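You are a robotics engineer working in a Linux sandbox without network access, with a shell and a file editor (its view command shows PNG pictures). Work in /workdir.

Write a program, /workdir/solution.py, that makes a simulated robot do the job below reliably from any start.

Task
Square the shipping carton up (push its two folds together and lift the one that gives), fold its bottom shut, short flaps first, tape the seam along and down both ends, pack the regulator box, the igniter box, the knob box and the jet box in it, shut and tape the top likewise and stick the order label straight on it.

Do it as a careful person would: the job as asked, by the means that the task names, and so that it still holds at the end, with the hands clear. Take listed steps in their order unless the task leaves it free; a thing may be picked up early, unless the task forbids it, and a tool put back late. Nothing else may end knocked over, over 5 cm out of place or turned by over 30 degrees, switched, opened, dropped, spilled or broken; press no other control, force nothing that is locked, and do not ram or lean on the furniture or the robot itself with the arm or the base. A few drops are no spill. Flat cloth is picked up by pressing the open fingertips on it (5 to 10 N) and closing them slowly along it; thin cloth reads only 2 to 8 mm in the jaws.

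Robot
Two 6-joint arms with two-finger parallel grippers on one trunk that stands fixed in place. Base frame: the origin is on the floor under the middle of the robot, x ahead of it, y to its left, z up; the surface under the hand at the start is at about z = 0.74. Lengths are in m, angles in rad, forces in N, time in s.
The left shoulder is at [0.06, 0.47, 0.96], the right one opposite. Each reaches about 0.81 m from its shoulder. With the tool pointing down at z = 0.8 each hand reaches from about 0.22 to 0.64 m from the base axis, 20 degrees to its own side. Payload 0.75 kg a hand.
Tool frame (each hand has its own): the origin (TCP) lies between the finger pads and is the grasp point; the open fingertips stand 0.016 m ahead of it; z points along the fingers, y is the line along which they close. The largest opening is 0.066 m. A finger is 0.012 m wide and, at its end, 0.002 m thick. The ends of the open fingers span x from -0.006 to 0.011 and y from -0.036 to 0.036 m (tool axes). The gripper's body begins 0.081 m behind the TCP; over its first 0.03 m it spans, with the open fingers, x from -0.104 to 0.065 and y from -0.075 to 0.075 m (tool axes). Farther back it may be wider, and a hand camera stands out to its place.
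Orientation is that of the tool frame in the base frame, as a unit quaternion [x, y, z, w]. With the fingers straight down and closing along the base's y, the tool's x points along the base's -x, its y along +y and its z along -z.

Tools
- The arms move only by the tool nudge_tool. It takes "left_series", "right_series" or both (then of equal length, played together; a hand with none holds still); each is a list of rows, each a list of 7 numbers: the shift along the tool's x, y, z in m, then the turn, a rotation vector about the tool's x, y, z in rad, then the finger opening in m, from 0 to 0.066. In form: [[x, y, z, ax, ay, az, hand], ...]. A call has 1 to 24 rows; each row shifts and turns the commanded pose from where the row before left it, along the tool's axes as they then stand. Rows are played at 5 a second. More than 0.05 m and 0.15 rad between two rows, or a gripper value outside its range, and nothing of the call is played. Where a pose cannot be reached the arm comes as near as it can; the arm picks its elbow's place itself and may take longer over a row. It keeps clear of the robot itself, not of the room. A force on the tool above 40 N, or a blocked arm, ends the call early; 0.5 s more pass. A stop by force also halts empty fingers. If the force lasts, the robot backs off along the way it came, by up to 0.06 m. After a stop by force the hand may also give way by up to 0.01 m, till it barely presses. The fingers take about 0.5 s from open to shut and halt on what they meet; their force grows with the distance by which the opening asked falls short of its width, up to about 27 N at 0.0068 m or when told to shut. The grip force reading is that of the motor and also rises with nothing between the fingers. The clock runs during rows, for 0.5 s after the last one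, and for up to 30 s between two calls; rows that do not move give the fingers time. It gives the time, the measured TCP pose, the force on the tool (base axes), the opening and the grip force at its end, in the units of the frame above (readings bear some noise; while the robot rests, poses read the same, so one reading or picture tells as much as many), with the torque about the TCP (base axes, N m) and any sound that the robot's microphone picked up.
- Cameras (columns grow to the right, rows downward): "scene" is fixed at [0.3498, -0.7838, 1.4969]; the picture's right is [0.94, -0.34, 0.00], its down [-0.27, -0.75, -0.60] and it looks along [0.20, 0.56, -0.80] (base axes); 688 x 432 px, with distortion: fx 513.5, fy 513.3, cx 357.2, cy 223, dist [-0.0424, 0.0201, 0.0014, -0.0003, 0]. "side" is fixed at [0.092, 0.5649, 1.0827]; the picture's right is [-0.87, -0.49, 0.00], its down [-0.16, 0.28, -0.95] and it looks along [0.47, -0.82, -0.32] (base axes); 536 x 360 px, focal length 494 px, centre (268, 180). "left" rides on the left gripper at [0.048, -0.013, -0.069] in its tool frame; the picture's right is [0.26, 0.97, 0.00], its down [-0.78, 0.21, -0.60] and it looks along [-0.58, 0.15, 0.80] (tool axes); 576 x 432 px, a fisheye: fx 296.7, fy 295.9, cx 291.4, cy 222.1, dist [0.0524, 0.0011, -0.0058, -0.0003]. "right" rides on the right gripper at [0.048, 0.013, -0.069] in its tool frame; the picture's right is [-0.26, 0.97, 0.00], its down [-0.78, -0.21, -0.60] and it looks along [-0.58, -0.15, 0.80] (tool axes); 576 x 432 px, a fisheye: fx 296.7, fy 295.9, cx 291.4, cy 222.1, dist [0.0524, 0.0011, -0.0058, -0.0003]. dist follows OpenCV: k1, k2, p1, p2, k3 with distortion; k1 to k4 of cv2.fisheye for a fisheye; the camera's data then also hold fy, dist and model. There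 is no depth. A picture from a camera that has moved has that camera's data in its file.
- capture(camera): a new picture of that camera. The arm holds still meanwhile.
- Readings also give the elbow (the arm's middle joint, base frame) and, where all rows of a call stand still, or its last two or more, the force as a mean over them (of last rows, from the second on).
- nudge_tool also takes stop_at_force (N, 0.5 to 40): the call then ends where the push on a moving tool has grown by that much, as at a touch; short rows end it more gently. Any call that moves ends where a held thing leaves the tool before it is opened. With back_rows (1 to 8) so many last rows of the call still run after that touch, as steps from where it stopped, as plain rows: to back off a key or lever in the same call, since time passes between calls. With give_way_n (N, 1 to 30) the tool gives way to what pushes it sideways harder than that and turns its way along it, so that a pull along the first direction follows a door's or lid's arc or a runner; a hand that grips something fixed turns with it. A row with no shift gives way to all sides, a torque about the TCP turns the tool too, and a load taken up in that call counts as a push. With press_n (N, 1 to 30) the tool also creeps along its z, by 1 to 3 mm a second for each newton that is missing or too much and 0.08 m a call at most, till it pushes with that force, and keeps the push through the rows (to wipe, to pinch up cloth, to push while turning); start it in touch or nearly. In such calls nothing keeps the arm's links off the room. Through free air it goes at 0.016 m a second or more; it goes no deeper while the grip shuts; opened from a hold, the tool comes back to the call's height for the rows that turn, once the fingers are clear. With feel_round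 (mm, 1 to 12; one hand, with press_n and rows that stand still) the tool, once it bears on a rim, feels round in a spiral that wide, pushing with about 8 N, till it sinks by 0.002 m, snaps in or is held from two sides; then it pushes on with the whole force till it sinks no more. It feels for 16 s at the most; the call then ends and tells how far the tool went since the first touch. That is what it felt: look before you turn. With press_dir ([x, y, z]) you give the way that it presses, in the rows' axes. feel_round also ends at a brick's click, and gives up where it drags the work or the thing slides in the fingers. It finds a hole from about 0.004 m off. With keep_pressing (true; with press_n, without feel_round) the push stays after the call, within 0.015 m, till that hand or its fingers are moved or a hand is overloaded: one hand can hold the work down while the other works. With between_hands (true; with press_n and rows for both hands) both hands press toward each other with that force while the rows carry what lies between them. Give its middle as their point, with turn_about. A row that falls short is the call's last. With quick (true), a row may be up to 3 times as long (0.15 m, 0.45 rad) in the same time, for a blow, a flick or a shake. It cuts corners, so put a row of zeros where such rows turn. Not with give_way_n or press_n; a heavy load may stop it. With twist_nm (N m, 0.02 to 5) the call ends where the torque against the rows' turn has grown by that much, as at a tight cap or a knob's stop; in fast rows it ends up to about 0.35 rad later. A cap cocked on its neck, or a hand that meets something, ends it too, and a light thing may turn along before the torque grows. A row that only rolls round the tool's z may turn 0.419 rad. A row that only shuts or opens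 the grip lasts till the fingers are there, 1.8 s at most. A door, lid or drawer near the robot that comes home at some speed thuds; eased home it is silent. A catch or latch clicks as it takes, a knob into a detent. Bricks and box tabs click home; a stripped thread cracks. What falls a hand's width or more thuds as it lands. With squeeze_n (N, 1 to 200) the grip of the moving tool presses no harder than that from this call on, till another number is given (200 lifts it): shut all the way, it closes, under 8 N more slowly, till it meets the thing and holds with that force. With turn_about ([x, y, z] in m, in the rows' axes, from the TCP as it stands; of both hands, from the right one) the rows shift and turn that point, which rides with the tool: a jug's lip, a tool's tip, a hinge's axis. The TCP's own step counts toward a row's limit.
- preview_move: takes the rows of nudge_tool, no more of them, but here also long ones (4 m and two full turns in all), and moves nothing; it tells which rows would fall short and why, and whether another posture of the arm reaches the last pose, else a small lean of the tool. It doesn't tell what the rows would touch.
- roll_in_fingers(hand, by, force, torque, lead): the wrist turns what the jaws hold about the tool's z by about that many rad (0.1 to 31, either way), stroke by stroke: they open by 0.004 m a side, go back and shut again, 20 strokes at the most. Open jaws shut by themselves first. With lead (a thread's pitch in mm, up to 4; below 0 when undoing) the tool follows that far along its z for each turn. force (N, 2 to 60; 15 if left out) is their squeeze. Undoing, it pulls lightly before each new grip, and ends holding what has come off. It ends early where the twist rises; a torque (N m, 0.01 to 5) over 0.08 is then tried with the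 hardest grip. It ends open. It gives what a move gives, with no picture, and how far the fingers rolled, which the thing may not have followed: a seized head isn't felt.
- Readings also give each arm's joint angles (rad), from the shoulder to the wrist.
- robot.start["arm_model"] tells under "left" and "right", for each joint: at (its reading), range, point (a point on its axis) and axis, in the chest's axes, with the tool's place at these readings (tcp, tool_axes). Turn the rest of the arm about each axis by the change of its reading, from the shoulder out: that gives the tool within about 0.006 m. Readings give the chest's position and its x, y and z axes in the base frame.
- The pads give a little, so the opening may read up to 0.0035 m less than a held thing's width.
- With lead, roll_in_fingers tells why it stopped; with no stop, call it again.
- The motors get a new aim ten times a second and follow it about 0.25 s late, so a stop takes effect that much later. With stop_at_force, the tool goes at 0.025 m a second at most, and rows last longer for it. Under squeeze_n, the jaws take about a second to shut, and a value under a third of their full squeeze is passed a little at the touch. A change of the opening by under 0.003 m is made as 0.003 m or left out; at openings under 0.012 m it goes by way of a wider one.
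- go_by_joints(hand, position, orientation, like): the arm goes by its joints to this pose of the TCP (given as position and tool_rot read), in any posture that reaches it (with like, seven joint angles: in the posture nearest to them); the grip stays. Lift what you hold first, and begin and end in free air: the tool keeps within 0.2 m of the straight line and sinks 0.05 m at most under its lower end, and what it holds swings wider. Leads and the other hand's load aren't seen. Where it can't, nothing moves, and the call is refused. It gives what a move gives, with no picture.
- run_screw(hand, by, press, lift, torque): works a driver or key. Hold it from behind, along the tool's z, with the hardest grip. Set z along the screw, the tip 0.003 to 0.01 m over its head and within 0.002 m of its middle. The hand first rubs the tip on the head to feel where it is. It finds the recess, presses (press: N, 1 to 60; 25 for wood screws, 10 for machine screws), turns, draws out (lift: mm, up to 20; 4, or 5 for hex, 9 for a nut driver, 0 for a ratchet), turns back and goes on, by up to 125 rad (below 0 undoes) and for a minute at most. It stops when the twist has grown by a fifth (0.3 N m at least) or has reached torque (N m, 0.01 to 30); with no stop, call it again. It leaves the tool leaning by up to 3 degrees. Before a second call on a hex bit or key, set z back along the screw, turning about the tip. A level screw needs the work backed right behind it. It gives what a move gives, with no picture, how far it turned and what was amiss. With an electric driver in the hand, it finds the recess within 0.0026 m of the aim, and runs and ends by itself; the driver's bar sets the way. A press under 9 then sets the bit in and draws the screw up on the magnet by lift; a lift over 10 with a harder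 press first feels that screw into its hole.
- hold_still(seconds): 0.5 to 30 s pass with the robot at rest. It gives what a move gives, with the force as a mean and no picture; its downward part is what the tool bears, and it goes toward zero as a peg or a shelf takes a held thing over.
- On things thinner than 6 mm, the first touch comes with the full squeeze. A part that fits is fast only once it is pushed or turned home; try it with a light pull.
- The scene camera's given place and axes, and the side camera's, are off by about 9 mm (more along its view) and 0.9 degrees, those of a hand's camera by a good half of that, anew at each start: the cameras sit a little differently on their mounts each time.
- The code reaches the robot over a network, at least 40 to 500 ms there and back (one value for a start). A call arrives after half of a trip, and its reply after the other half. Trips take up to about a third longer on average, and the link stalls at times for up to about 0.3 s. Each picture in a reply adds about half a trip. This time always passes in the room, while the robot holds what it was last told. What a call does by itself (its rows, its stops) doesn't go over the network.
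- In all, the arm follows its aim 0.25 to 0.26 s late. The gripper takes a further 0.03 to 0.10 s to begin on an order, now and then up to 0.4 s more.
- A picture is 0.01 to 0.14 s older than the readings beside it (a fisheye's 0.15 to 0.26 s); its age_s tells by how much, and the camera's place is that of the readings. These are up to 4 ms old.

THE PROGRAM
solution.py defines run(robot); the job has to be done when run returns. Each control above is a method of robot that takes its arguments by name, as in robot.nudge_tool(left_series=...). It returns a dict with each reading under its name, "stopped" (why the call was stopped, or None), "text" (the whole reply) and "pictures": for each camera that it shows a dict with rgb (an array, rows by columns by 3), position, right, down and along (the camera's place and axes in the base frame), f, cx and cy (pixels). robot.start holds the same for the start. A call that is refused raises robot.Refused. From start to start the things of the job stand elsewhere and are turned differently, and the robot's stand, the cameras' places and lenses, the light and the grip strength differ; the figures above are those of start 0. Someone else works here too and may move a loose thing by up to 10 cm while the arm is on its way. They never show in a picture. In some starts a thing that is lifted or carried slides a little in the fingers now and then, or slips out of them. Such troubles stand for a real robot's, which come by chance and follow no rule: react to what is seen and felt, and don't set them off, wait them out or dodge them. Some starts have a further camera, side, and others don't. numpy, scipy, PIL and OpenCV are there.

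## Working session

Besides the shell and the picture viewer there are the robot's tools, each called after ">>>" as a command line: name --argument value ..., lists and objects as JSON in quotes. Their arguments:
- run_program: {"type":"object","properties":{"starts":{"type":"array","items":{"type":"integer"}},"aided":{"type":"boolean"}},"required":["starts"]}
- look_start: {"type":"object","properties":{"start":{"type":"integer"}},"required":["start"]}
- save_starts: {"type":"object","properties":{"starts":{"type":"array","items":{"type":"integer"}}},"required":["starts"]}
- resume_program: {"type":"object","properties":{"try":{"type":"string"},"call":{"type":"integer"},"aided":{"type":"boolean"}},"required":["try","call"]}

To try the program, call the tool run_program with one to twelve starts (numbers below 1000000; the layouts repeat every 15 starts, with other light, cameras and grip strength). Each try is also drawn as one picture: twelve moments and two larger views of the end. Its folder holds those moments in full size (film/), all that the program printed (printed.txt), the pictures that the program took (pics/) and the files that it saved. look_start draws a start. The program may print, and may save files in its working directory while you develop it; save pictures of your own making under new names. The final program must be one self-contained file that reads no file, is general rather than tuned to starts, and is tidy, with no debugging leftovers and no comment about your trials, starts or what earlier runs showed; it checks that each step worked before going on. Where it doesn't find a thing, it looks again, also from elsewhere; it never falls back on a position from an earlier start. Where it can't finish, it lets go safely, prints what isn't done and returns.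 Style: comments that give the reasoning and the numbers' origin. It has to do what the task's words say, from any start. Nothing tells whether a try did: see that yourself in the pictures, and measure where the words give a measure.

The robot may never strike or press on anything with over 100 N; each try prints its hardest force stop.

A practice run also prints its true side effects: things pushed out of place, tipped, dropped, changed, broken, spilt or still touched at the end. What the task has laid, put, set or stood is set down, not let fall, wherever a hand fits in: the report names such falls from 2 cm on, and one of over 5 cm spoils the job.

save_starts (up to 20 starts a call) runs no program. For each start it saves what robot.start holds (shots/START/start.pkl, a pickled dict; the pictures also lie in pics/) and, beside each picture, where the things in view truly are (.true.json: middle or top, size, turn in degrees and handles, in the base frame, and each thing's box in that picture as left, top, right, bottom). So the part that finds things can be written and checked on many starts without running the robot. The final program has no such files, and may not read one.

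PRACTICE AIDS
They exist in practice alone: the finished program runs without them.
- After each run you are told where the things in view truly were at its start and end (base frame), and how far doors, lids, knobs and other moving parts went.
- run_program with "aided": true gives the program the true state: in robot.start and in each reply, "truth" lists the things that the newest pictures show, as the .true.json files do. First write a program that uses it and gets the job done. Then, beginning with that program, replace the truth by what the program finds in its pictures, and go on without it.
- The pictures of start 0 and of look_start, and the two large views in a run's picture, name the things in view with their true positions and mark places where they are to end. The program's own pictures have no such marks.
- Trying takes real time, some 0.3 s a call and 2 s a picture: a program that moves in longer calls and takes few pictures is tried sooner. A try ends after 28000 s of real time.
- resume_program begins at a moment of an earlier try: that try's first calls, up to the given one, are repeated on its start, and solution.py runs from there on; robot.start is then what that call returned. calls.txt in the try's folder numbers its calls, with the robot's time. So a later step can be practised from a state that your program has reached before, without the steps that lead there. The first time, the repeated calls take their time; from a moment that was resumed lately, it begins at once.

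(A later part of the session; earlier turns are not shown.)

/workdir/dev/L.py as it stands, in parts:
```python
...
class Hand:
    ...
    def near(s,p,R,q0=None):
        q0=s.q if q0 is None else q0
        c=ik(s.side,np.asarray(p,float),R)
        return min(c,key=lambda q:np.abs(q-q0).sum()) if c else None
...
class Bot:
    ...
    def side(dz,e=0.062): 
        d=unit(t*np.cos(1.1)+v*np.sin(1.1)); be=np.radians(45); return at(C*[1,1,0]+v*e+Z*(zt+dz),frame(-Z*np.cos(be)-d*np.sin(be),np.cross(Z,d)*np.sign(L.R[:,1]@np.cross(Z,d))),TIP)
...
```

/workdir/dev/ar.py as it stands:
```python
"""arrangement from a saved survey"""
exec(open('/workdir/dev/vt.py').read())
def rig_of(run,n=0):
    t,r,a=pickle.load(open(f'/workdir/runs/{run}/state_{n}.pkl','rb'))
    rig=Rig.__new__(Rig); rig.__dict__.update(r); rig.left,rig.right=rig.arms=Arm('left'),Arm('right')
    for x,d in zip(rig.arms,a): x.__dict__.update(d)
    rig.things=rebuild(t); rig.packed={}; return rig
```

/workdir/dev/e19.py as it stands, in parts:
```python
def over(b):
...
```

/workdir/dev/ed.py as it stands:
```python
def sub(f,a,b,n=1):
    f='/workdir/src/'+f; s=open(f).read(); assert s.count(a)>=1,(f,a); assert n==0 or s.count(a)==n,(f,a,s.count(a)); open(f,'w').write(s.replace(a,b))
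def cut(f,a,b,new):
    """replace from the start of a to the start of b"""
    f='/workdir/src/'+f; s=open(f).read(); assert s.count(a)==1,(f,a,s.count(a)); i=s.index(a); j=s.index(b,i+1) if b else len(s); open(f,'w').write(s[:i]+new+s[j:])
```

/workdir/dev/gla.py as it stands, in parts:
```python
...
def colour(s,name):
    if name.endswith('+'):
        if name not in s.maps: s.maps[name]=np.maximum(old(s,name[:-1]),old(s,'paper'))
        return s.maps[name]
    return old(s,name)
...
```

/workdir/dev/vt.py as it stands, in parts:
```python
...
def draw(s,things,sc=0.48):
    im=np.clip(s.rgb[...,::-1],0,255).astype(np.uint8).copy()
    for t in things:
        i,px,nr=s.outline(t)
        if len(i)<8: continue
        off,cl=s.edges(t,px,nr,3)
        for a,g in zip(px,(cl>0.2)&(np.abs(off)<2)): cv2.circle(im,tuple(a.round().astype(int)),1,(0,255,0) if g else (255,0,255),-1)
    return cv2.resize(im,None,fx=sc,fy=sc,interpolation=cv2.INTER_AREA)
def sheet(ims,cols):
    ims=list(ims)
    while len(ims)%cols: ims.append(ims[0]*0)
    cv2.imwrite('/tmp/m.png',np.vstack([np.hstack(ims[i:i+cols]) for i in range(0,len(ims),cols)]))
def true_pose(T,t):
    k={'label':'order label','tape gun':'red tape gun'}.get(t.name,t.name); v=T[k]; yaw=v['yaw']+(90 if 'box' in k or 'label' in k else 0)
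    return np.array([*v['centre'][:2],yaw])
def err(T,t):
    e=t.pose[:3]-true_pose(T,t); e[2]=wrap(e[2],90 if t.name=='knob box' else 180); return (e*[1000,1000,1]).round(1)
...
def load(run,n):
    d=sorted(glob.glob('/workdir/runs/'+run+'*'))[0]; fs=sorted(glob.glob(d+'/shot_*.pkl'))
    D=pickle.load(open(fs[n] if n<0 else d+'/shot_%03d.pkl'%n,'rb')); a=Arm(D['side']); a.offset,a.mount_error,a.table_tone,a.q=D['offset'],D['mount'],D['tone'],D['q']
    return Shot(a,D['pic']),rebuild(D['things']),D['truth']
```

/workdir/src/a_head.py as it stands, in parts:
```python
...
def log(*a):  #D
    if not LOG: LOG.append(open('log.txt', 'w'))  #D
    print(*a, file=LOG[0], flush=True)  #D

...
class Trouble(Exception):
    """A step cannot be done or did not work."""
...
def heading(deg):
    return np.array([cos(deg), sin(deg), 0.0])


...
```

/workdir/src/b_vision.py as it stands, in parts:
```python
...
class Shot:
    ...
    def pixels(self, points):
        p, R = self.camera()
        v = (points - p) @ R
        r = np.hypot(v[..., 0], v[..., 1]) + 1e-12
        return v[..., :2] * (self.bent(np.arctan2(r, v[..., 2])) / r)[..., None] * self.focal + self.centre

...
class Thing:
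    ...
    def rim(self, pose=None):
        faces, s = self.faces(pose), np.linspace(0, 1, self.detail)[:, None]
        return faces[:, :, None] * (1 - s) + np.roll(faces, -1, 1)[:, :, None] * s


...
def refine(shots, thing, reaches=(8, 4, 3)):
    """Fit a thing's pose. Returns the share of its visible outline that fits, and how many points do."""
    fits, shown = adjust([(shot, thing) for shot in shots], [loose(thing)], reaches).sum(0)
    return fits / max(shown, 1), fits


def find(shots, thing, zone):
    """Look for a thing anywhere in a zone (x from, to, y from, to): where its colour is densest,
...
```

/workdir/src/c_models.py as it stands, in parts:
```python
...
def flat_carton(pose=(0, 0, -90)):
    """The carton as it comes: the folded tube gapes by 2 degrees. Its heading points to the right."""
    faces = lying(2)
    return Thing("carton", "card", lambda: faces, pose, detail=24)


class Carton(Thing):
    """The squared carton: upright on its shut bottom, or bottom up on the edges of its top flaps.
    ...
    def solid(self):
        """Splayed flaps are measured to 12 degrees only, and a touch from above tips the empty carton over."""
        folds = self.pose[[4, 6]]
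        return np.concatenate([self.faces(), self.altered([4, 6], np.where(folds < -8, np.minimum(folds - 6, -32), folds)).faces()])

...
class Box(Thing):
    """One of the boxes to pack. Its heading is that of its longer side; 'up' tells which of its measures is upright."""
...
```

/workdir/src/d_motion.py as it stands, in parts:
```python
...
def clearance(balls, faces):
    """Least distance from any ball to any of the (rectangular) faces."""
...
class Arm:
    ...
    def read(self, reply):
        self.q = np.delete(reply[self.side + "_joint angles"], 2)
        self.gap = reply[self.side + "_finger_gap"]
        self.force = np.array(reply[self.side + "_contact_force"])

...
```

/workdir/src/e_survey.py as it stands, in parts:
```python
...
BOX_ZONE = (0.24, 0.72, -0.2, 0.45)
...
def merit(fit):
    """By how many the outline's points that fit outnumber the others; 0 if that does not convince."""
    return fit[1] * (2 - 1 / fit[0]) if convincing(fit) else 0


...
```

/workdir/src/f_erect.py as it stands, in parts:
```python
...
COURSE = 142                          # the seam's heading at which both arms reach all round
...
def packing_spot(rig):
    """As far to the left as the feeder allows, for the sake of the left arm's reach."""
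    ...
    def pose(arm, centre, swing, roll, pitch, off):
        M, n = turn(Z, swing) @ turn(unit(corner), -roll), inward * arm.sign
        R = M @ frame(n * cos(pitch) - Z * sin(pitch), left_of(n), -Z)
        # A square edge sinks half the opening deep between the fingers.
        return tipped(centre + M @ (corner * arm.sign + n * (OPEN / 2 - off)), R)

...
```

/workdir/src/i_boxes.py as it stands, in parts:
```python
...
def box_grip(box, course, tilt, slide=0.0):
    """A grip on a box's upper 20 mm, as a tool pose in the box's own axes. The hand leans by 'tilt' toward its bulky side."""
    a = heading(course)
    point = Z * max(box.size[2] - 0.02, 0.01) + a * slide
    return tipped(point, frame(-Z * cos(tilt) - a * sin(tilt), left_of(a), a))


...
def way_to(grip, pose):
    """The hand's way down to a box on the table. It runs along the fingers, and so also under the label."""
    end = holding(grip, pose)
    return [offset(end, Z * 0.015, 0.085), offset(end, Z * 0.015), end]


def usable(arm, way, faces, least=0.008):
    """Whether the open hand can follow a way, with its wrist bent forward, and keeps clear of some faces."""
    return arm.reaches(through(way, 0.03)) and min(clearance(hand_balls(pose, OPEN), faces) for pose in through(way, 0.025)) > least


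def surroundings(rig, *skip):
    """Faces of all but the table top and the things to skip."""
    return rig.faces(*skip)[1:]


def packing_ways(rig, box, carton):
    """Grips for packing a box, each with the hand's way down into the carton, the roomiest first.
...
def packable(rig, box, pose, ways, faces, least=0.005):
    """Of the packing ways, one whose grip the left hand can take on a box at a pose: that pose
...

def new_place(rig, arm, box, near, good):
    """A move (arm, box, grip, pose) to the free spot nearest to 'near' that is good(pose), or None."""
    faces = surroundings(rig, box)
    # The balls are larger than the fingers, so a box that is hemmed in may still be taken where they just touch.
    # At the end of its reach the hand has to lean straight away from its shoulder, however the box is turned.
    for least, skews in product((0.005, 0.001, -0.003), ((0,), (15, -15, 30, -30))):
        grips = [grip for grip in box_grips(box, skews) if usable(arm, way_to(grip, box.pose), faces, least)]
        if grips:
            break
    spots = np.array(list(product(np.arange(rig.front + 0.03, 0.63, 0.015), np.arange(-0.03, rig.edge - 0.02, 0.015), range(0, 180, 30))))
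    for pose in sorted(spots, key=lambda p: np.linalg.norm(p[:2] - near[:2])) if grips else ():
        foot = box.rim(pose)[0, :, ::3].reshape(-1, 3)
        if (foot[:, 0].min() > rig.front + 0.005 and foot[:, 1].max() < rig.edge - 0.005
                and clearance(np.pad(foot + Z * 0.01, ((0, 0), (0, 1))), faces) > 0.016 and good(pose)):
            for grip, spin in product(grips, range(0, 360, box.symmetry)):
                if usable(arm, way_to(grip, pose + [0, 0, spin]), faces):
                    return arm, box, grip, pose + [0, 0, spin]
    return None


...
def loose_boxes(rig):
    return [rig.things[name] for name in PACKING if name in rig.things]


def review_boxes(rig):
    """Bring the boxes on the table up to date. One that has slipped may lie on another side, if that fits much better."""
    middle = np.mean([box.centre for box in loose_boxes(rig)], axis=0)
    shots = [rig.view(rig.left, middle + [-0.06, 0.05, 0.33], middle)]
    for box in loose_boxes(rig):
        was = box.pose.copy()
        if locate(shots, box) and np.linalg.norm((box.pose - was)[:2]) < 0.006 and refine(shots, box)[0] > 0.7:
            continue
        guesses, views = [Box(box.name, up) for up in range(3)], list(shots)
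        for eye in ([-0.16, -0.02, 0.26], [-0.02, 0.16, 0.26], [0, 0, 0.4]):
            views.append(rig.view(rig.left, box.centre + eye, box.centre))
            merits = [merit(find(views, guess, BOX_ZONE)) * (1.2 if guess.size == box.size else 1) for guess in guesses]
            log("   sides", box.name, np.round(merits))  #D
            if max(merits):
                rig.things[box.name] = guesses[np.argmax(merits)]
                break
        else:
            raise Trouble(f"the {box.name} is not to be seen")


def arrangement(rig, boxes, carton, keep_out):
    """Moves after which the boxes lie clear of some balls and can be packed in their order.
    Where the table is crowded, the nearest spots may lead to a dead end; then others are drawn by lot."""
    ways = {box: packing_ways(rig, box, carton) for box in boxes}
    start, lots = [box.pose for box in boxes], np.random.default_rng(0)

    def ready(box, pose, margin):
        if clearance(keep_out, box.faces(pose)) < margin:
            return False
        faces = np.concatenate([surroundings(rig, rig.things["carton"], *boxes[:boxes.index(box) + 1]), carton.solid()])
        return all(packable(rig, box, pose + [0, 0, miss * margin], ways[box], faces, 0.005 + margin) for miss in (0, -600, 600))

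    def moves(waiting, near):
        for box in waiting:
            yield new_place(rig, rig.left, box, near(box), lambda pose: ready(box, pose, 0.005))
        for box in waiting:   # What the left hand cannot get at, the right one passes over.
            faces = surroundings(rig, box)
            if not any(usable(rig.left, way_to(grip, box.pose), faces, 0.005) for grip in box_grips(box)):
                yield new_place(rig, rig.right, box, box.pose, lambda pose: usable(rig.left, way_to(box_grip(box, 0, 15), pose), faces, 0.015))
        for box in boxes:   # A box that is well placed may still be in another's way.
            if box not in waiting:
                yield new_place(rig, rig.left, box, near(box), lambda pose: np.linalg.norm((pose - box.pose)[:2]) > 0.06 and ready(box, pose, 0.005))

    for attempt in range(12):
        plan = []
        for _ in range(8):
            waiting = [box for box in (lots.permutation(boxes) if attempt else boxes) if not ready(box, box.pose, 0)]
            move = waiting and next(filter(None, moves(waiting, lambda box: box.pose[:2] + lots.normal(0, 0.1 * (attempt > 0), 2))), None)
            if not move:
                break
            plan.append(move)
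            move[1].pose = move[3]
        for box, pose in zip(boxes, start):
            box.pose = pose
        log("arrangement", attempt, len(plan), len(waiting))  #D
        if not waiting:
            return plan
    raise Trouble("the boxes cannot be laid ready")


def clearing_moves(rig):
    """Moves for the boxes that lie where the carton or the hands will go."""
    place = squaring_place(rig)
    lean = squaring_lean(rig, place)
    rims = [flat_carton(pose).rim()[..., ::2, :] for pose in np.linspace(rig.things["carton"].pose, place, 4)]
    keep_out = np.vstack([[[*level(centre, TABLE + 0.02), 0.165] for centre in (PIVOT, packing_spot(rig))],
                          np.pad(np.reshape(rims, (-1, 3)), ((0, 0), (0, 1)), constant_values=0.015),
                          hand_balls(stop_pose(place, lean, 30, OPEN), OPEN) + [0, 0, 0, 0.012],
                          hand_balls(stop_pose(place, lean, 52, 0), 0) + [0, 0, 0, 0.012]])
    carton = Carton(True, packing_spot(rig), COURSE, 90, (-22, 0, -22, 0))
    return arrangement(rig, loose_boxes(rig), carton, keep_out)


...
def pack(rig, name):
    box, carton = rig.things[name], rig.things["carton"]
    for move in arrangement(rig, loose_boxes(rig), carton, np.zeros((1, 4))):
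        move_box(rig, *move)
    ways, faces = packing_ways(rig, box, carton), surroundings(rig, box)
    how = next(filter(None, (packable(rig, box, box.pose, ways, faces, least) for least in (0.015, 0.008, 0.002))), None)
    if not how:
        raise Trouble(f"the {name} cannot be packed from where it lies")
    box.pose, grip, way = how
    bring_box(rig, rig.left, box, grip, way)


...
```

```bash
cd /workdir; RUN=110_start30 dev/lg "^shot" 60 | tail -3; grep -h "sides" runs/1[01]*/log.txt | sed 's/  */ /g' | sort | uniq -c | sort -k3,4 | head -70; python3 - <<'E'
exec(open('/workdir/dev/vt.py').read())
ims=[];views=[]
for n in (-2,-1):
    s,things,T=load('110_start30',n); views.append(s)
    b=Box('knob box'); b.pose=true_pose(T,b); print(refine([s],b),err(T,b))
    c=s.pixels(b.centre).astype(int)
    crop=lambda i: cv2.resize(i[max(c[1]-70,0):c[1]+70,c[0]-90:c[0]+90],(450,350))
    ims+=[crop(np.clip(s.rgb[...,::-1],0,255).astype(np.uint8)),crop(draw(s,[b],1.0)),crop(cv2.cvtColor((s.colour('green')*255).astype(np.uint8),cv2.COLOR_GRAY2BGR))]
sheet(ims,3)
for up in range(3):
    g=Box('knob box',up); print(find(views,g,BOX_ZONE),g.pose)
E
```

```text
shot 34 left [0.48 0.48 1.54 0 0.86 -0.05]
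shot 35 left [0.49 0.55 1 0.11 1.78 -0.11]
shot 36 left [0.75 0.45 1.36 -0.29 1.39 0.19]
      1  sides igniter box [ 0. 0. 115.]
      1  sides igniter box [ 0. 0. 122.]
      1  sides igniter box [ 0. 0. 23.]
      1  sides igniter box [ 0. 0. 41.]
      1  sides igniter box [ 0. 0. 47.]
      1  sides igniter box [ 0. 0. 60.]
      1  sides igniter box [ 0. 0. 72.]
      1  sides igniter box [ 0. 0. 73.]
      1  sides igniter box [ 0. 0. 84.]
      1  sides igniter box [ 0. 0. 88.]
      1  sides igniter box [ 0. 0. 90.]
      1  sides igniter box [ 0. 28. 80.]
      2  sides igniter box [ 0. 0. 78.]
      1  sides jet box [ 0. 0. 20.]
      1  sides jet box [ 0. 0. 40.]
      1  sides jet box [ 0. 0. 43.]
      1  sides jet box [ 0. 0. 46.]
      1  sides jet box [ 0. 0. 49.]
      1  sides jet box [ 0. 0. 55.]
      1  sides jet box [ 0. 0. 59.]
      1  sides jet box [ 0. 0. 89.]
      1  sides jet box [ 0. 19. 55.]
      1  sides jet box [ 0. 27. 44.]
      1  sides jet box [ 0. 27. 89.]
      2  sides jet box [ 0. 0. 41.]
      1  sides knob box [ 0. 0. 113.]
      1  sides knob box [ 0. 0. 44.]
      1  sides knob box [ 0. 0. 58.]
      1  sides knob box [ 0. 0. 64.]
      1  sides knob box [ 0. 0. 65.]
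      1  sides knob box [ 0. 0. 70.]
      1  sides knob box [ 0. 0. 96.]
      1  sides knob box [ 24. 24. 104.]
      1  sides knob box [ 28. 28. 106.]
      1  sides knob box [ 32. 32. 110.]
      1  sides knob box [ 34. 34. 107.]
      1  sides knob box [ 47. 47. 102.]
      1  sides knob box [ 55. 55. 104.]
      1  sides knob box [0. 0. 0.]
      1  sides knob box [24. 24. 23.]
      1  sides knob box [24. 24. 84.]
      1  sides knob box [34. 34. 73.]
      2  sides knob box [ 0. 0. 82.]
      1  sides regulator box [ 0. 0. 103.]
      1  sides regulator box [ 0. 0. 114.]
      1  sides regulator box [ 0. 0. 28.]
      1  sides regulator box [ 0. 0. 56.]
      1  sides regulator box [ 0. 0. 67.]
      1  sides regulator box [ 0. 0. 79.]
      1  sides regulator box [ 0. 0. 98.]
      1  sides regulator box [ 0. 21. 71.]
(np.float64(0.5918367346938775), np.int64(29)) [-2.2 -6.1 -0.1]
(np.float64(0.72), np.int64(36)) [-1.3 -6.2  0.7]
(np.float64(0.6333333333333333), np.int64(57)) [ 0.535  0.211 60.178]
(np.float64(0.6333333333333333), np.int64(57)) [ 0.535  0.211 60.178]
(np.float64(0.6172839506172839), np.int64(50)) [  0.542   0.207 -28.943]
```

View /tmp/m.png

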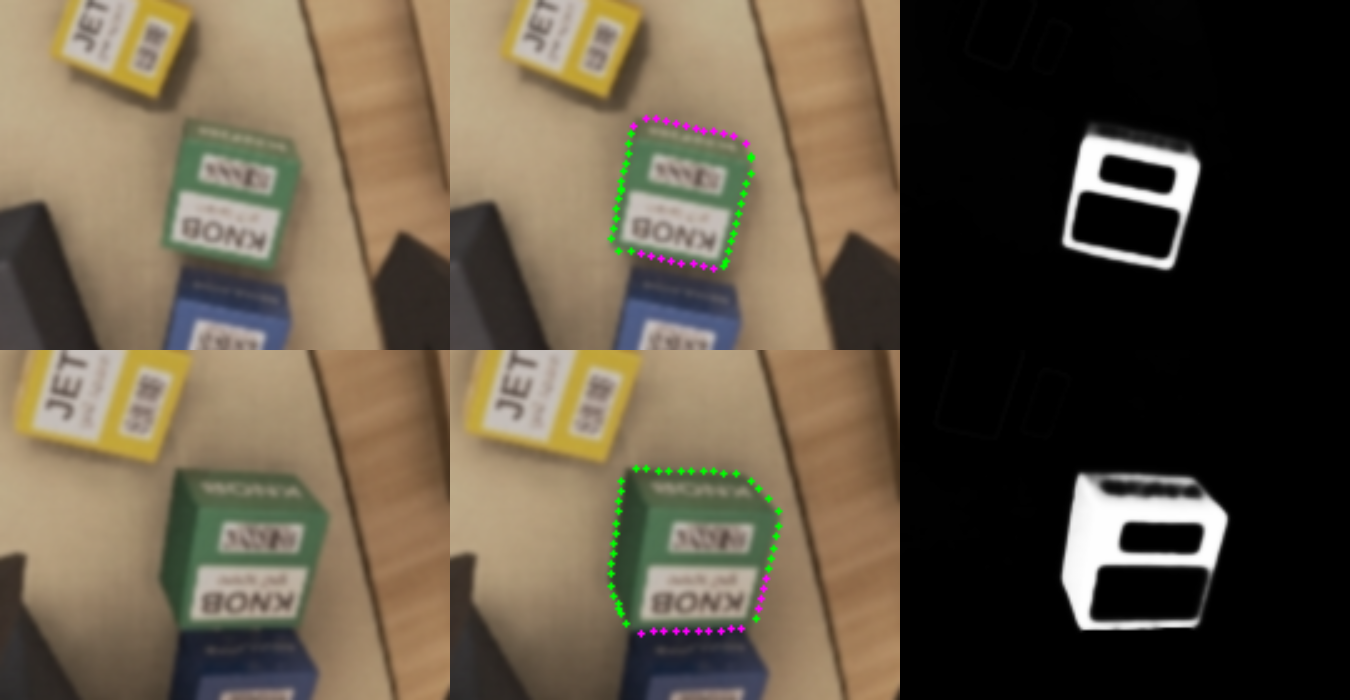

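```bash
cd /workdir; python3 - <<'E'
exec(open('/workdir/dev/ed.py').read())
sub('i_boxes.py',"merits = [merit(find(views, guess, BOX_ZONE)) * (1.2 if guess.size == box.size else 1) for guess in guesses]",
 "merits = [merit(find(views, guess, BOX_ZONE)) - 30 * (guess.size != box.size) for guess in guesses]")
sub('i_boxes.py',"            if max(merits):\n                rig.things[box.name]","            if max(merits) > 0:\n                rig.things[box.name]")
sub('i_boxes.py','''    """Bring the boxes on the table up to date. One that has slipped may lie on another side, if that fits much better."""''',
'''    """Bring the boxes on the table up to date. One that has slipped may lie on another side.
    Their sides are much alike, so that is believed only if half an outline more (30 points) fits."""''')
E
cat > dev/mc.py <<'E'
exec(open('/workdir/dev/ar.py').read())
import time
np.set_printoptions(precision=3,suppress=True,linewidth=200)
rng=np.random.default_rng(1)
for run in sys.argv[2:]:
    rig=rig_of(run,0); t0=time.time()
    plan=clearing_moves(rig)
    for m in plan: m[1].pose=m[3]
    boxes=loose_boxes(rig); base=[b.pose.copy() for b in boxes]; out=[]
    place=squaring_place(rig); _sp=squaring_place; squaring_place=lambda r:place
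    for k in range(int(sys.argv[1])):
        for b,p in zip(boxes,base): b.pose=p+rng.normal(0,1,3)*[0.0025,0.0025,1.5]
        try: out.append(len(clearing_moves(rig)))
        except Trouble: out.append('X')
    squaring_place=_sp
    print(run,len(plan),*out,round(time.time()-t0),'s',flush=True)
E
(timeout 560 python3 dev/mc.py 20 110_start30 110_start45 109_start15 110_start43 > /tmp/a.txt 2>&1 &) ; timeout 560 python3 dev/mc.py 20 110_start26 110_start41 109_start31 110_start35 109_start32; cat /tmp/a.txt
```

```text
110_start26 4 0 0 0 0 0 0 0 0 0 0 0 0 0 0 0 0 0 0 0 0 19 s
110_start41 4 0 0 0 0 0 0 0 0 0 0 0 0 0 0 0 0 0 0 0 0 19 s
109_start31 3 0 0 0 0 0 0 0 0 0 0 0 0 0 0 0 0 0 0 0 0 32 s
110_start35 4 0 0 0 0 0 0 0 0 0 0 0 0 0 0 0 0 0 0 0 0 18 s
109_start32 3 0 0 0 0 0 0 0 0 0 0 0 0 0 0 0 0 0 0 0 0 15 s
110_start30 5 0 0 0 0 0 0 0 0 0 0 0 0 0 0 0 0 0 0 0 0 44 s
```

```bash
cd /workdir; sleep 45; cat /tmp/a.txt; cat > dev/mc2.py <<'E'
exec(open('/workdir/dev/ar.py').read())
import time
np.set_printoptions(precision=3,suppress=True,linewidth=200)
rng=np.random.default_rng(1)
for run in sys.argv[2:]:
    rig=rig_of(run,0); t0=time.time()
    boxes=loose_boxes(rig); first=[b.pose.copy() for b in boxes]
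    place=squaring_place(rig); _sp=squaring_place; squaring_place=lambda r:place
    plan=clearing_moves(rig); out=[]
    for k in range(int(sys.argv[1])):
        for b,p in zip(boxes,first): b.pose=p.copy()
        n=rng.integers(len(plan))
        for m in plan[:n]: m[1].pose=m[3]+rng.normal(0,1,3)*[0.003,0.003,2]
        b=plan[n][1]; p0=b.pose.copy(); faces=surroundings(rig,b)
        while True:
            b.pose=p0+np.append(heading(rng.uniform(0,360))[:2]*rng.uniform(0.03,0.1),rng.uniform(-30,30))
            foot=b.rim()[0,:,::3].reshape(-1,3)
            if foot[:,0].min()>rig.front and foot[:,1].max()<rig.edge and clearance(np.pad(foot+Z*0.005,((0,0),(0,1))),faces)>0.008: break
        try: out.append(len(clearing_moves(rig)))
        except Trouble: out.append('X'); print('  ',b.name,p0,b.pose,flush=True)
    squaring_place=_sp
    print(run,len(plan),*out,round(time.time()-t0),'s',flush=True)
E
(timeout 500 python3 dev/mc2.py 12 110_start30 110_start45 110_start43 > /tmp/a.txt 2>&1 &) ; timeout 500 python3 dev/mc2.py 12 110_start26 109_start31 110_start35 109_start32 110_start42; cat /tmp/a.txt
```

```text
110_start30 5 0 0 0 0 0 0 0 0 0 0 0 0 0 0 0 0 0 0 0 0 44 s
110_start26 4 3 2 3 3 3 4 2 2 1 1 2 4 94 s
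109_start31 3 1 2 1 1 1 1 2 2 1 2 1 2 54 s
110_start35 4 4 3 2 1 4 4 4 4 2 1 1 3 105 s
109_start32 3 1 2 2 3 1 1 3 3 1 1 2 3 81 s
110_start42 3 3 1 1 3 1 1 3 2 3 1 1 1 47 s
110_start45 6 0 0 0 0 0 0 0 0 0 0 0 0 0 0 0 0 0 X X 0 351 s
```

```bash
cd /workdir; sleep 100; cat /tmp/a.txt | tr -d '\0'; pkill -f dev/mc; cat > dev/top.py <<'E'
def top(rig,extra=(),S=900):
    im=np.full((int(0.5*S),int(0.75*S),3),255,np.uint8)
    P=lambda p:np.column_stack([(0.42-p[...,1].ravel())*S,(0.75-p[...,0].ravel())*S]).astype(np.int32)
    cv2.polylines(im,[P(np.array([[0.75,rig.edge],[rig.front,rig.edge],[rig.front,-0.4]]))],False,(0,0,0))
    col={'blue':(255,0,0),'red':(0,0,255),'green':(0,160,0),'yellow':(0,200,220),'card':(80,120,160),'paper':(0,0,0)}
    for t in list(rig.things.values())+list(extra):
        for f in t.solid(): cv2.polylines(im,[P(f)],True,col[t.colour])
    return im
E
cat > dev/mc3.py <<'E'
exec(open('/workdir/dev/ar.py').read()); exec(open('/workdir/dev/top.py').read())
np.set_printoptions(precision=3,suppress=True,linewidth=200)
import time
ims=[]
for run in ('110_start45','110_start30'):
    rig=rig_of(run,0); t0=time.time(); c=Carton(True, packing_spot(rig), COURSE, 90, (-22, 0, -22, 0))
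    print(rig.front,rig.edge,packing_spot(rig),squaring_place(rig),time.time()-t0)
    ims.append(top(rig,[flat_carton(squaring_place(rig))]))
    plan=clearing_moves(rig); print(time.time()-t0)
    for m in plan: m[1].pose=m[3]; print(m[0].side,m[1].name,m[3])
    ims.append(top(rig,[c]))
sheet(ims,2)
E
python3 dev/mc3.py
```

```text
   knob box [  0.443  -0.03  330.071] [  0.453  -0.072 348.213]
tart45 6 0 0 0 0 0 0 0 0 0 0 0 0 0 0 0 0 0 X X 0 351 s
0.308 0.26400000000000007 [ 0.39  -0.035  0.   ] [  0.415  -0.22  -78.   ] 2.5140669345855713
54.753700971603394
left igniter box [ 0.338  0.18  90.   ]
left regulator box [  0.533   0.195 240.   ]
right knob box [  0.443  -0.03  330.   ]
left knob box [  0.608   0.18  330.   ]
left jet box [ 0.398  0.225 90.   ]
left regulator box [ 0.488  0.18  60.   ]
0.308 0.26400000000000007 [ 0.39  -0.035  0.   ] [  0.415  -0.22  -78.   ] 2.4554293155670166
36.10611915588379
left regulator box [  0.578   0.225 180.   ]
left igniter box [ 0.353  0.18  90.   ]
right knob box [  0.443  -0.03  330.   ]
left regulator box [  0.623   0.18  150.   ]
left knob box [  0.533   0.21  330.   ]
```

View /tmp/m.png

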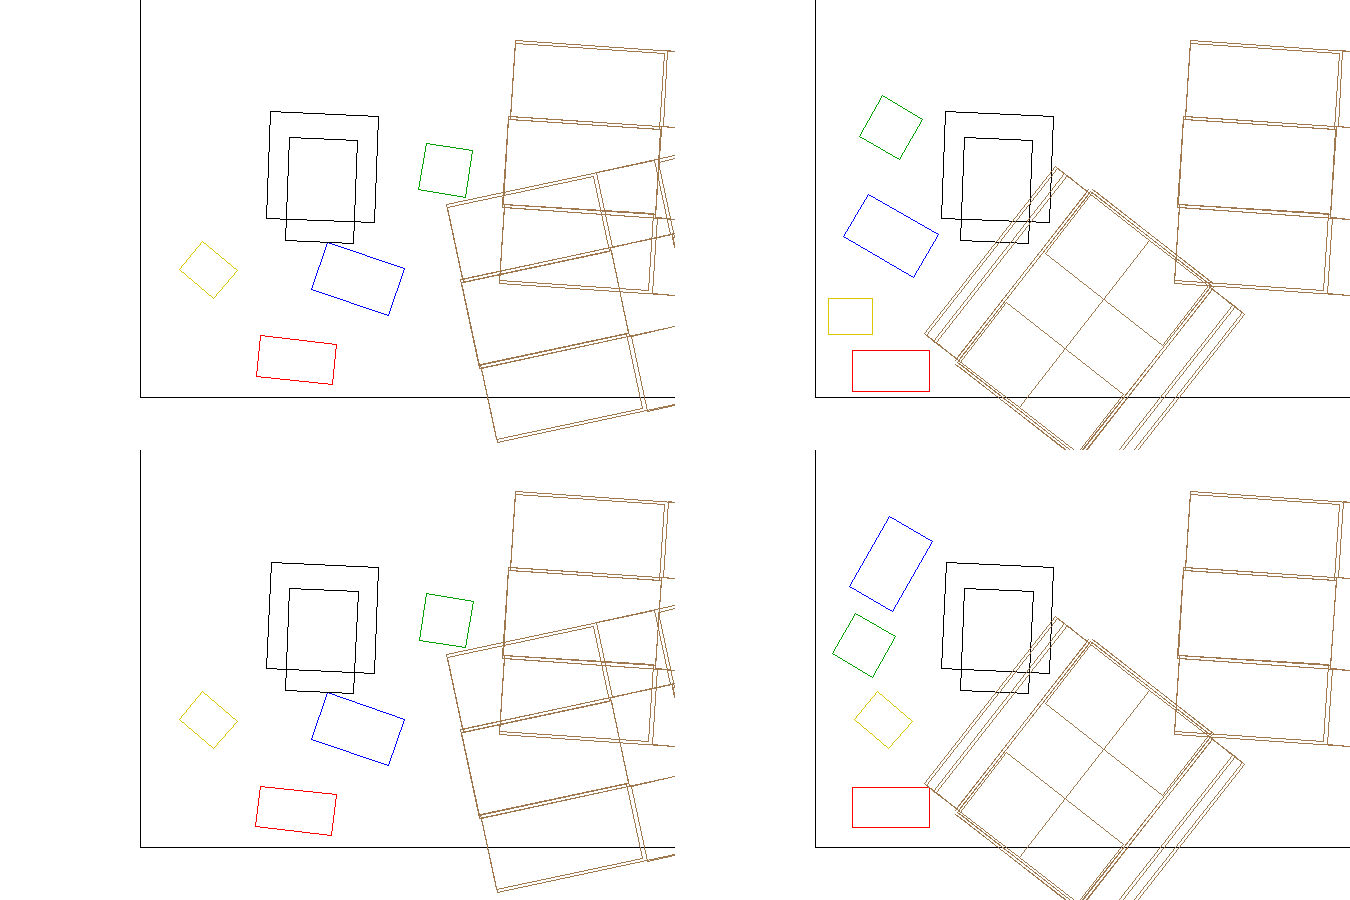

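```bash
cd /workdir; python3 - <<'E'
exec(open('/workdir/dev/ed.py').read())
f='i_boxes.py'
cut(f,'def arrangement(rig, boxes, carton, keep_out):','def clearing_moves(rig):','''def arrangement(rig, boxes, carton, keep_out):
    """Moves after which the boxes lie clear of some balls and can be packed in their order.
    Where the table is crowded, the nearest spots may lead to a dead end; then others are drawn by lot."""
    ways = {box: packing_ways(rig, box, carton) for box in boxes}
    start, lots = [box.pose for box in boxes], np.random.default_rng(0)

    def ready(box, pose, margin):
        faces = np.concatenate([surroundings(rig, rig.things["carton"], *boxes[:boxes.index(box) + 1]), carton.solid()])
        return clearance(keep_out, box.faces(pose)) > margin and packable(rig, box, pose, ways[box], faces, 0.005 + margin)

    def safe(box, pose):   # A box is set down up to 5 mm and 3 degrees amiss.
        return all(ready(box, pose + [0, 0, miss], 0.005) for miss in (0, -3, 3))

    def handy(box, pose):
        return usable(rig.left, way_to(box_grip(box, 0, 15), pose), surroundings(rig, box), 0.015)

    def moves(waiting, near):
        for box in waiting:
            yield new_place(rig, rig.left, box, near(box), safe)
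        for box in waiting:   # What the left hand can hardly get at, the right one passes over.
            if not any(handy(box, box.pose + [0, 0, spin]) for spin in range(0, 360, box.symmetry)):
                yield new_place(rig, rig.right, box, box.pose, handy)
        for box in boxes:   # A box that is well placed may still be in another's way.
            if box not in waiting:
                yield new_place(rig, rig.left, box, near(box), safe, 0.06)

    for attempt in range(16):
        # The balls are larger than the fingers, so a box that is a hair too near may stay if nothing better is found.
        plan, margin, scatter = [], -0.006 * (attempt >= 4), 0.1 * (attempt > 0)
        for _ in range(8):
            waiting = [box for box in (lots.permutation(boxes) if attempt else boxes) if not ready(box, box.pose, margin)]
            move = waiting and next(filter(None, moves(waiting, lambda box: box.pose[:2] + lots.normal(0, scatter, 2))), None)
            if not move:
                break
            plan.append(move)
            move[1].pose = move[3]
        for box, pose in zip(boxes, start):
            box.pose = pose
        log("arrangement", attempt, len(plan), len(waiting))  #D
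        if not waiting:
            return plan
    raise Trouble("the boxes cannot be laid ready")


''')
sub(f,'''def new_place(rig, arm, box, near, good):
    """A move (arm, box, grip, pose) to the free spot nearest to 'near' that is good(pose), or None."""''','''def new_place(rig, arm, box, near, good, away=0.0):
    """A move (arm, box, grip, pose) by at least 'away', to the free spot nearest to 'near' that is good(box, pose); or None."""''')
sub(f,'''        if (foot[:, 0].min() > rig.front + 0.005 and foot[:, 1].max() < rig.edge - 0.005
                and clearance(np.pad(foot + Z * 0.01, ((0, 0), (0, 1))), faces) > 0.016 and good(pose)):''','''        on_table = foot[:, 0].min() > rig.front + 0.005 and foot[:, 1].max() < rig.edge - 0.005
        if (on_table and np.linalg.norm((pose - box.pose)[:2]) >= away
                and clearance(np.pad(foot + Z * 0.01, ((0, 0), (0, 1))), faces) > 0.016 and good(box, pose)):''')
sub(f,"for least in (0.015, 0.008, 0.002))","for least in (0.015, 0.008, 0.002, -0.002))")
E
grep -n "def cut" -A8 dev/ed.py; sed -n '/^def arrangement/,/^def make_room/p' src/i_boxes.py | grep -c "def clearing_moves"
(timeout 570 python3 dev/mc.py 20 110_start45 > /tmp/a.txt 2>&1 &) ; timeout 570 python3 dev/mc2.py 12 110_start30; cat /tmp/a.txt
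```

```text
3:def cut(f,a,b,new):
4-    """replace from the start of a to the start of b"""
5-    f='/workdir/src/'+f; s=open(f).read(); assert s.count(a)==1,(f,a,s.count(a)); i=s.index(a); j=s.index(b,i+1) if b else len(s); open(f,'w').write(s[:i]+new+s[j:])
1
110_start30 5 3 3 2 3 4 3 4 5 3 1 2 1 214 s
```

```bash
cd /workdir; sleep 30; cat /tmp/a.txt; pgrep -f dev/mc; (timeout 540 python3 dev/mc2.py 12 110_start45 > /tmp/b.txt 2>&1 &) ; timeout 540 python3 dev/mc2.py 10 109_start15 110_start43 110_start26; cat /tmp/a.txt /tmp/b.txt
```

```text
18666
18669
109_start15 4 3 1 4 2 2 4 1 4 1 2 452 s
110_start43 2 1 2 2 2 1 2 1 1 2 3 58 s
110_start45 6 0 0 0 0 0 0 0 0 0 0 0 0 0 0 0 0 0 0 0 0 251 s
110_start45 6 1 3 1 4 2 1 5 2 0 4 1 3 168 s
```

```bash
cd /workdir; RUN=110_start38 dev/lg . 190 | awk '/STEP 16/{f=1} f' | awk '/roller [-0-9]/{g=1} g' | awk '/^stroke/{print; exit} 1' | tail -42; echo; RUN=110_start41 dev/lg . 200 | grep -B4 -A3 "limit at 45" | cut -c1-160| head -12; echo; RUN=110_start26 dev/lg . 200 | grep -B9 -A16 "MISHAP" | grep -v -E "^travel|^1?[0-9]+ r"| cut -c1-160; echo; RUN=110_start36 dev/lg . 200 | grep -B14 -A1 "MISHAP" | cut -c1-160
```

```text
 >> (-0.107, -0.003, -8, -0.004, 2.5) [0.44, -0.02, 0.792] -39.0 90 btf=90 fbf=90 ftf=90 lbf=90 ltf=90 lw=88 rtf=90
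 gun roller [-105 3 12] believed [-106 2 10] lean -11 tilt -0.0 yaw 1.9 twist [0 1 -2] F [0 -2 6]
 heard: rip, rip, rip
1132 r [0.456 -0.133 1.036] miss [3 -1 11] [1 -1 -1] F [5 2 2] g 22.0
 >> (-0.05, -0.003, 2, -0.004, 2.5) [0.44, -0.02, 0.792] -39.0 90 btf=90 fbf=90 ftf=90 lbf=90 ltf=90 lw=88 rtf=90
 gun roller [-49 4 11] believed [-52 2 8] lean -1 tilt 0.1 yaw 1.2 twist [0 1 -3] F [5 2 2]
1134 l [0.374 -0.065 0.895] miss [5 0 0] [0 0 0] F [0 1 -4] g 66.1
1138 l [0.428 -0.022 0.875] miss [0 2 -1] [0 0 0] F [-6 6 0] g 0.0
1139 l [0.428 -0.024 0.876] miss [1 0 -1] [0 0 0] F [-7 6 1] g 0.0
1141 l [0.431 -0.032 0.861] miss [4 -8 30] [-3 -1 1] F [4 -3 18] g 0.0
 heard: rip, rip
1145 r [0.386 -0.077 1.038] miss [2 0 11] [1 -1 -1] F [5 4 3] g 22.0
 >> (0.02, -0.003, 8, -0.004, 2.5) [0.44, -0.019, 0.792] -39.0 90 btf=90 fbf=90 ftf=90 lbf=90 ltf=90 lw=88 rtf=90 rw=88
 gun roller [24 5 11] believed [18 0 8] lean 6 tilt -0.2 yaw 1.2 twist [1 1 -2] F [5 4 3]
 heard: rip, rip, rip
1150 r [0.291 0.003 1.035] miss [4 1 10] [0 -2 0] F [0 -7 1] g 22.0
 >> (0.112, -0.003, 18, -0.004, 2.5) [0.44, -0.019, 0.792] -39.0 90 btf=90 fbf=90 ftf=90 lbf=90 ltf=90 lw=88 rtf=90 rw=88
 gun roller [110 7 10] believed [105 3 7] lean 18 tilt -0.1 yaw 0.0 twist [1 1 -2] F [0 -7 1]
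1159 r [0.171 0.096 0.96] miss [3 3 -3] [0 0 -1] F [2 -9 -3] g 22.0
 >> (0.15, -0.008, 58) [0.44, -0.019, 0.792] -39.0 90 btf=90 fbf=90 ftf=90 lbf=90 ltf=90 lw=88 rtf=90 rw=88
 gun roller [156 5 -8] believed [148 2 -10] lean 56 tilt 0.9 yaw 0.6 twist [1 1 -2] F [2 -9 -3]
1161 l [0.402 -0.075 0.861] miss [3 -10 32] [-3 -2 1] F [-4 5 16] g 0.0
1164 r [0.196 0.075 0.96] miss [-1 5 -5] [1 0 0] F [-4 12 -7] g 22.9
 >> (np.float64(0.112), -0.006, 58) [0.44, -0.019, 0.792] -39.0 90 bbf=90 btf=90 fbf=90 ftf=90 ltf=90 lw=88 rtf=90
 gun roller [137 4 -24] believed [118 3 -13] lean 50 tilt 1.8 yaw 1.8 twist [2 0 -7] F [-4 12 -7]
1166 r [0.2 0.07 0.96] miss [-2 4 -5] [1 0 0] F [-4 12 -7] g 23.8
 >> (np.float64(0.106), -0.006, 58) [0.44, -0.019, 0.792] -39.0 90 bbf=90 btf=90 fbf=90 ftf=90 ltf=90 lw=88 rtf=90
 gun roller [136 1 -28] believed [112 2 -13] lean 47 tilt 1.8 yaw 3.2 twist [3 -2 -10] F [-4 12 -7]
1167 r [0.201 0.07 0.953] miss [-1 4 -2] [1 0 0] F [-3 2 -2] g 23.8
 >> (np.float64(0.106), -0.016, 58) [0.44, -0.019, 0.792] -39.0 90 bbf=90 btf=90 fbf=90 ftf=90 ltf=90 lw=88 rtf=90
 gun roller [134 0 -35] believed [112 4 -20] lean 48 tilt 1.8 yaw 3.7 twist [3 -2 -9] F [-3 2 -2]
1169 r [0.202 0.069 0.936] miss [0 3 -2] [1 0 0] F [-4 4 -1] g 24.1
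 >> (np.float64(0.106), -0.033, 58) [0.44, -0.02, 0.792] -39.0 90 bbf=90 btf=90 fbf=90 ftf=90 ltf=90 rtf=90 rw=88
 gun roller [138 -1 -54] believed [110 3 -38] lean 47 tilt 1.8 yaw 4.1 twist [3 -2 -10] F [-4 4 -1]
1174 r [0.271 0.014 0.981] miss [2 2 -3] [0 0 -1] F [1 7 -6] g 23.2
 >> (0.165, -0.046, 8) [0.44, -0.02, 0.792] -39.0 90 bbf=90 btf=90 fbf=90 ftf=90 ltf=90 rtf=90 rw=88
 gun roller [183 1 -45] believed [164 1 -49] lean 2 tilt -1.2 yaw 1.1 twist [1 -1 -6] F [1 7 -6]
 heard: snap
1178 r [0.213 0.06 0.983] miss [2 1 -1] [0 0 -1] F [0 -7 -4] g 22.0
 >> (0.24, -0.046, 8) [0.44, -0.02, 0.792] -39.0 90 bbf=90 btf=90 fbf=90 ftf=90 ltf=90 rtf=90 rw=88
 gun roller [247 12 -45] believed [237 2 -47] lean 5 tilt 2.9 yaw 0.2 twist [0 3 -3] F [0 -7 -4]
stroke rip | rip rip, rip, rip rip, rip rip, rip, rip | | | 0.106 0.0

 locate carton [0.8 147] [0.418 -0.262 -84.378] moved [-1.841 0.078 -0.106]
squaring at [0.418 -0.262 -84.378] None
travel right [0.3 0.4 1.9 0 0.8 -0.2] [0 0 0] 0.005
283 r [0.432 -0.347 0.803] miss [6 -1 -1] [0 0 0] F [1 0 3] g 66.0
286 r [0.427 -0.346 0.77] miss [1 1 16] [0 0 0] F [-2 0 5] g 66.0 stopped in row 8 (right hand): the force on the tool passed its limit at 45 N (the reading
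stopped in row 8 (right hand): the force on the tool passed its limit at 45 N (the readings are from after the stop); the commanded pose is now the measured one
286 r [0.427 -0.346 0.77] miss [0 0 0] [0 0 0] F [-2 0 5] g 66.0 stopped in row 8 (right hand): the force on the tool passed its limit at 45 N (the reading
 ~ 290 carton [12 63 0] -1
290 r [0.437 -0.277 0.77] miss [11 -6 16] [0 -2 0] F [-4 -11 22] g 64.9
 ~ 292 carton [-3 4 0] 0

shot 61 left [0.49 0.84 1.01 0.32 1.74 -2.53]
 locate regulator box [0.96 48] [0.391 0.197 183.46] moved [-0.92 0.998 -0.187]
 ~ 807 regulator box [30 2 0] 1
807 l [0.406 0.196 0.803] miss [-1 -2 0] [0 0 0] F [9 -5 -3] g 65.9
808 l [0.409 0.199 0.803] miss [1 1 0] [0 0 0] F [8 -5 -2] g 65.9
810 l [0.398 0.197 0.773] miss [0 -1 1] [0 0 0] F [1 -2 2] g 65.9
jaws [('l', 54.6)]
shot 62 left [0.54 0.84 1.32 0.33 1.42 -2.58]
 in hand regulator box 24 0.17
MISHAP the regulator box sits askew in the fingers
814 l [0.398 0.196 0.772] miss [0 -1 12] [0 0 0] F [-13 10 22] g 54.6
jaws [('l', 65.7)]
jaws [('r', 65.7)]
818 l [0.398 0.196 0.768] miss [-1 0 -1] [0 0 0] F [-3 1 -3] g 65.7
820 l [0.425 0.2 0.822] miss [2 2 0] [0 0 0] F [-1 1 -3] g 65.7
823 l [0.424 0.2 1.03] miss [-1 0 0] [0 0 0] F [-11 6 -4] g 65.7
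 ~ 833 short burner tube [0 60 0] -1
834 l [0.366 0.506 1.199] miss [-1 2 -1] [-1 0 0] F [5 0 5] g 65.7
839 l [0.322 0.142 1.019] miss [2 1 -7] [1 0 0] F [-1 1 2] g 65.7

819 l [0.489 0.159 0.869] miss [-2 0 -2] [0 0 0] F [8 -5 -2] g 66.0
shot 63 left [0.6 0.55 1.44 0.11 0.9 -0.56]
 locate knob box [1 57] [0.504 0.135 299.525] moved [-0.355 -1.608 -0.922]
 ~ 822 knob box [19 53 0] 0
822 l [0.5 0.141 0.808] miss [1 -1 2] [0 0 0] F [-5 4 1] g 66.0
823 l [0.5 0.142 0.805] miss [0 0 0] [0 0 0] F [1 -1 2] g 66.0
825 l [0.504 0.132 0.785] miss [2 -6 12] [-1 -1 0] F [1 0 11] g 66.0
826 l [0.501 0.135 0.793] miss [-3 3 -13] [1 1 0] F [1 -1 -4] g 66.0
827 l [0.503 0.146 0.805] miss [0 2 -1] [0 0 0] F [7 -6 -3] g 66.0
829 l [0.508 0.136 0.785] miss [3 -4 12] [-1 -1 0] F [1 -2 10] g 65.7
830 l [0.504 0.14 0.794] miss [-4 3 -12] [1 1 0] F [-1 1 -3] g 66.0
832 l [0.497 0.141 0.806] miss [1 1 0] [0 0 0] F [7 -4 -4] g 66.0
834 l [0.5 0.132 0.784] miss [2 -4 10] [-1 -1 -1] F [-2 2 10] g 66.0
835 l [0.498 0.135 0.794] miss [-2 3 -10] [1 1 0] F [1 0 -5] g 66.0
MISHAP the fingers do not get round the knob box
jaws [('l', 66.0)]
```

```bash
cd /workdir; python3 - <<'E'
import glob,re,numpy as np,collections
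D=collections.defaultdict(list)
for f in glob.glob('runs/10[039]_*/log.txt')+glob.glob('runs/110_*/log.txt'):
    L=open(f).read()
    for m in re.finditer(r'^packed (\w+) box (\S+)',L,re.M): D['packed '+m[1]].append(float(m[2]))
    for m in re.finditer(r'flap (\d) (\S+) (\d+)',L): D['flap'+m[1]].append(float(m[2]))
    for m in re.finditer(r'^askew (\S+)',L,re.M): D['askew'].append(float(m[1]))
    for m in re.finditer(r'^lag (\S+)',L,re.M): D['lag'].append(float(m[1]))
    for m in re.finditer(r'roller \S+ \S+ seam \S+ tilt \S+ (\S+) (\S+) (\S+)',L): D['match'].append(float(m[1])); D['roll'].append(float(m[2])); D['dip'].append(float(m[3]))
    for m in re.finditer(r'locate label \[ *(\S+) +(\S+) *\]',L): D['label fit'].append(float(m[1])); D['label n'].append(float(m[2]))
    for m in re.finditer(r'locate tape gun \[ *(\S+) +(\S+) *\]',L): D['gun fit'].append(float(m[1]))
    for m in re.finditer(r'scores \[(.*)\]',L): D['examine'].append(max(map(float,m[1].split())))
    for m in re.finditer(r'^taped \[(.*)\] True',L,re.M): D['taped'].append(min(map(float,m[1].split())))
    for m in re.finditer(r'^travel .* (\S+)$',L,re.M): D['travel'].append(float(m[1]))
for k,v in sorted(D.items()):
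    v=np.sort(v); print(k,len(v),v[:9].round(3),'..',np.median(v).round(2),'..',v[-5:].round(2))
E
```

```text
askew 40 [0.016 0.02  0.022 0.078 0.098 0.118 0.136 0.147 0.196] .. 0.46 .. [1.21 1.22 1.4  1.91 2.31]
dip 158 [0.   0.   0.   0.   0.01 0.01 0.01 0.01 0.01] .. 0.24 .. [0.37 0.39 0.44 0.46 0.47]
examine 722 [  0.   0.   0.  76. 100. 102. 103. 104. 109.] .. 188.0 .. [283. 283. 339. 343. 358.]
flap5 84 [0. 0. 0. 0. 0. 0. 0. 0. 0.] .. 0.02 .. [0.1  0.1  0.1  0.1  0.19]
flap7 84 [0. 0. 0. 0. 0. 0. 0. 0. 0.] .. 0.03 .. [0.26 0.28 0.29 0.3  0.32]
gun fit 216 [0.   0.   0.   0.   0.12 0.15 0.15 0.15 0.15] .. 0.9 .. [0.95 0.95 0.95 0.95 0.96]
label fit 126 [0.96 0.97 0.98 0.98 0.98 0.98 0.99 0.99 0.99] .. 1.0 .. [1. 1. 1. 1. 1.]
label n 126 [40. 40. 40. 40. 40. 40. 40. 40. 40.] .. 40.0 .. [365. 365. 365. 371. 373.]
lag 55 [ 9.4  9.9 10.  10.1 10.2 10.4 10.5 10.6 10.7] .. 12.0 .. [18.9 19.2 19.4 19.8 20.3]
match 158 [0.65 0.65 0.67 0.72 0.77 0.78 0.8  0.8  0.85] .. 0.92 .. [0.95 0.95 0.96 0.96 0.97]
packed igniter 52 [0. 0. 0. 0. 0. 0. 0. 0. 0.] .. 0.56 .. [0.64 0.64 0.64 0.65 0.68]
packed jet 46 [0.   0.   0.   0.   0.   0.   0.7  0.7  0.71] .. 0.77 .. [0.8  0.8  0.8  0.83 0.84]
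packed knob 50 [0. 0. 0. 0. 0. 0. 0. 0. 0.] .. 0.38 .. [0.43 0.46 0.46 0.47 0.47]
packed regulator 45 [0.   0.   0.52 0.55 0.57 0.58 0.62 0.62 0.63] .. 0.67 .. [0.7  0.7  0.7  0.71 0.72]
roll 158 [45. 46. 46. 46. 46. 46. 46. 46. 46.] .. 47.0 .. [48. 48. 49. 49. 49.]
taped 84 [0. 1. 1. 1. 1. 1. 1. 1. 1.] .. 1.0 .. [1. 1. 1. 1. 1.]
travel 5739 [-0.006 -0.005 -0.004 -0.003 -0.003 -0.002 -0.001  0.     0.   ] .. 0.04 .. [0.23 0.23 0.23 0.23 0.23]
```

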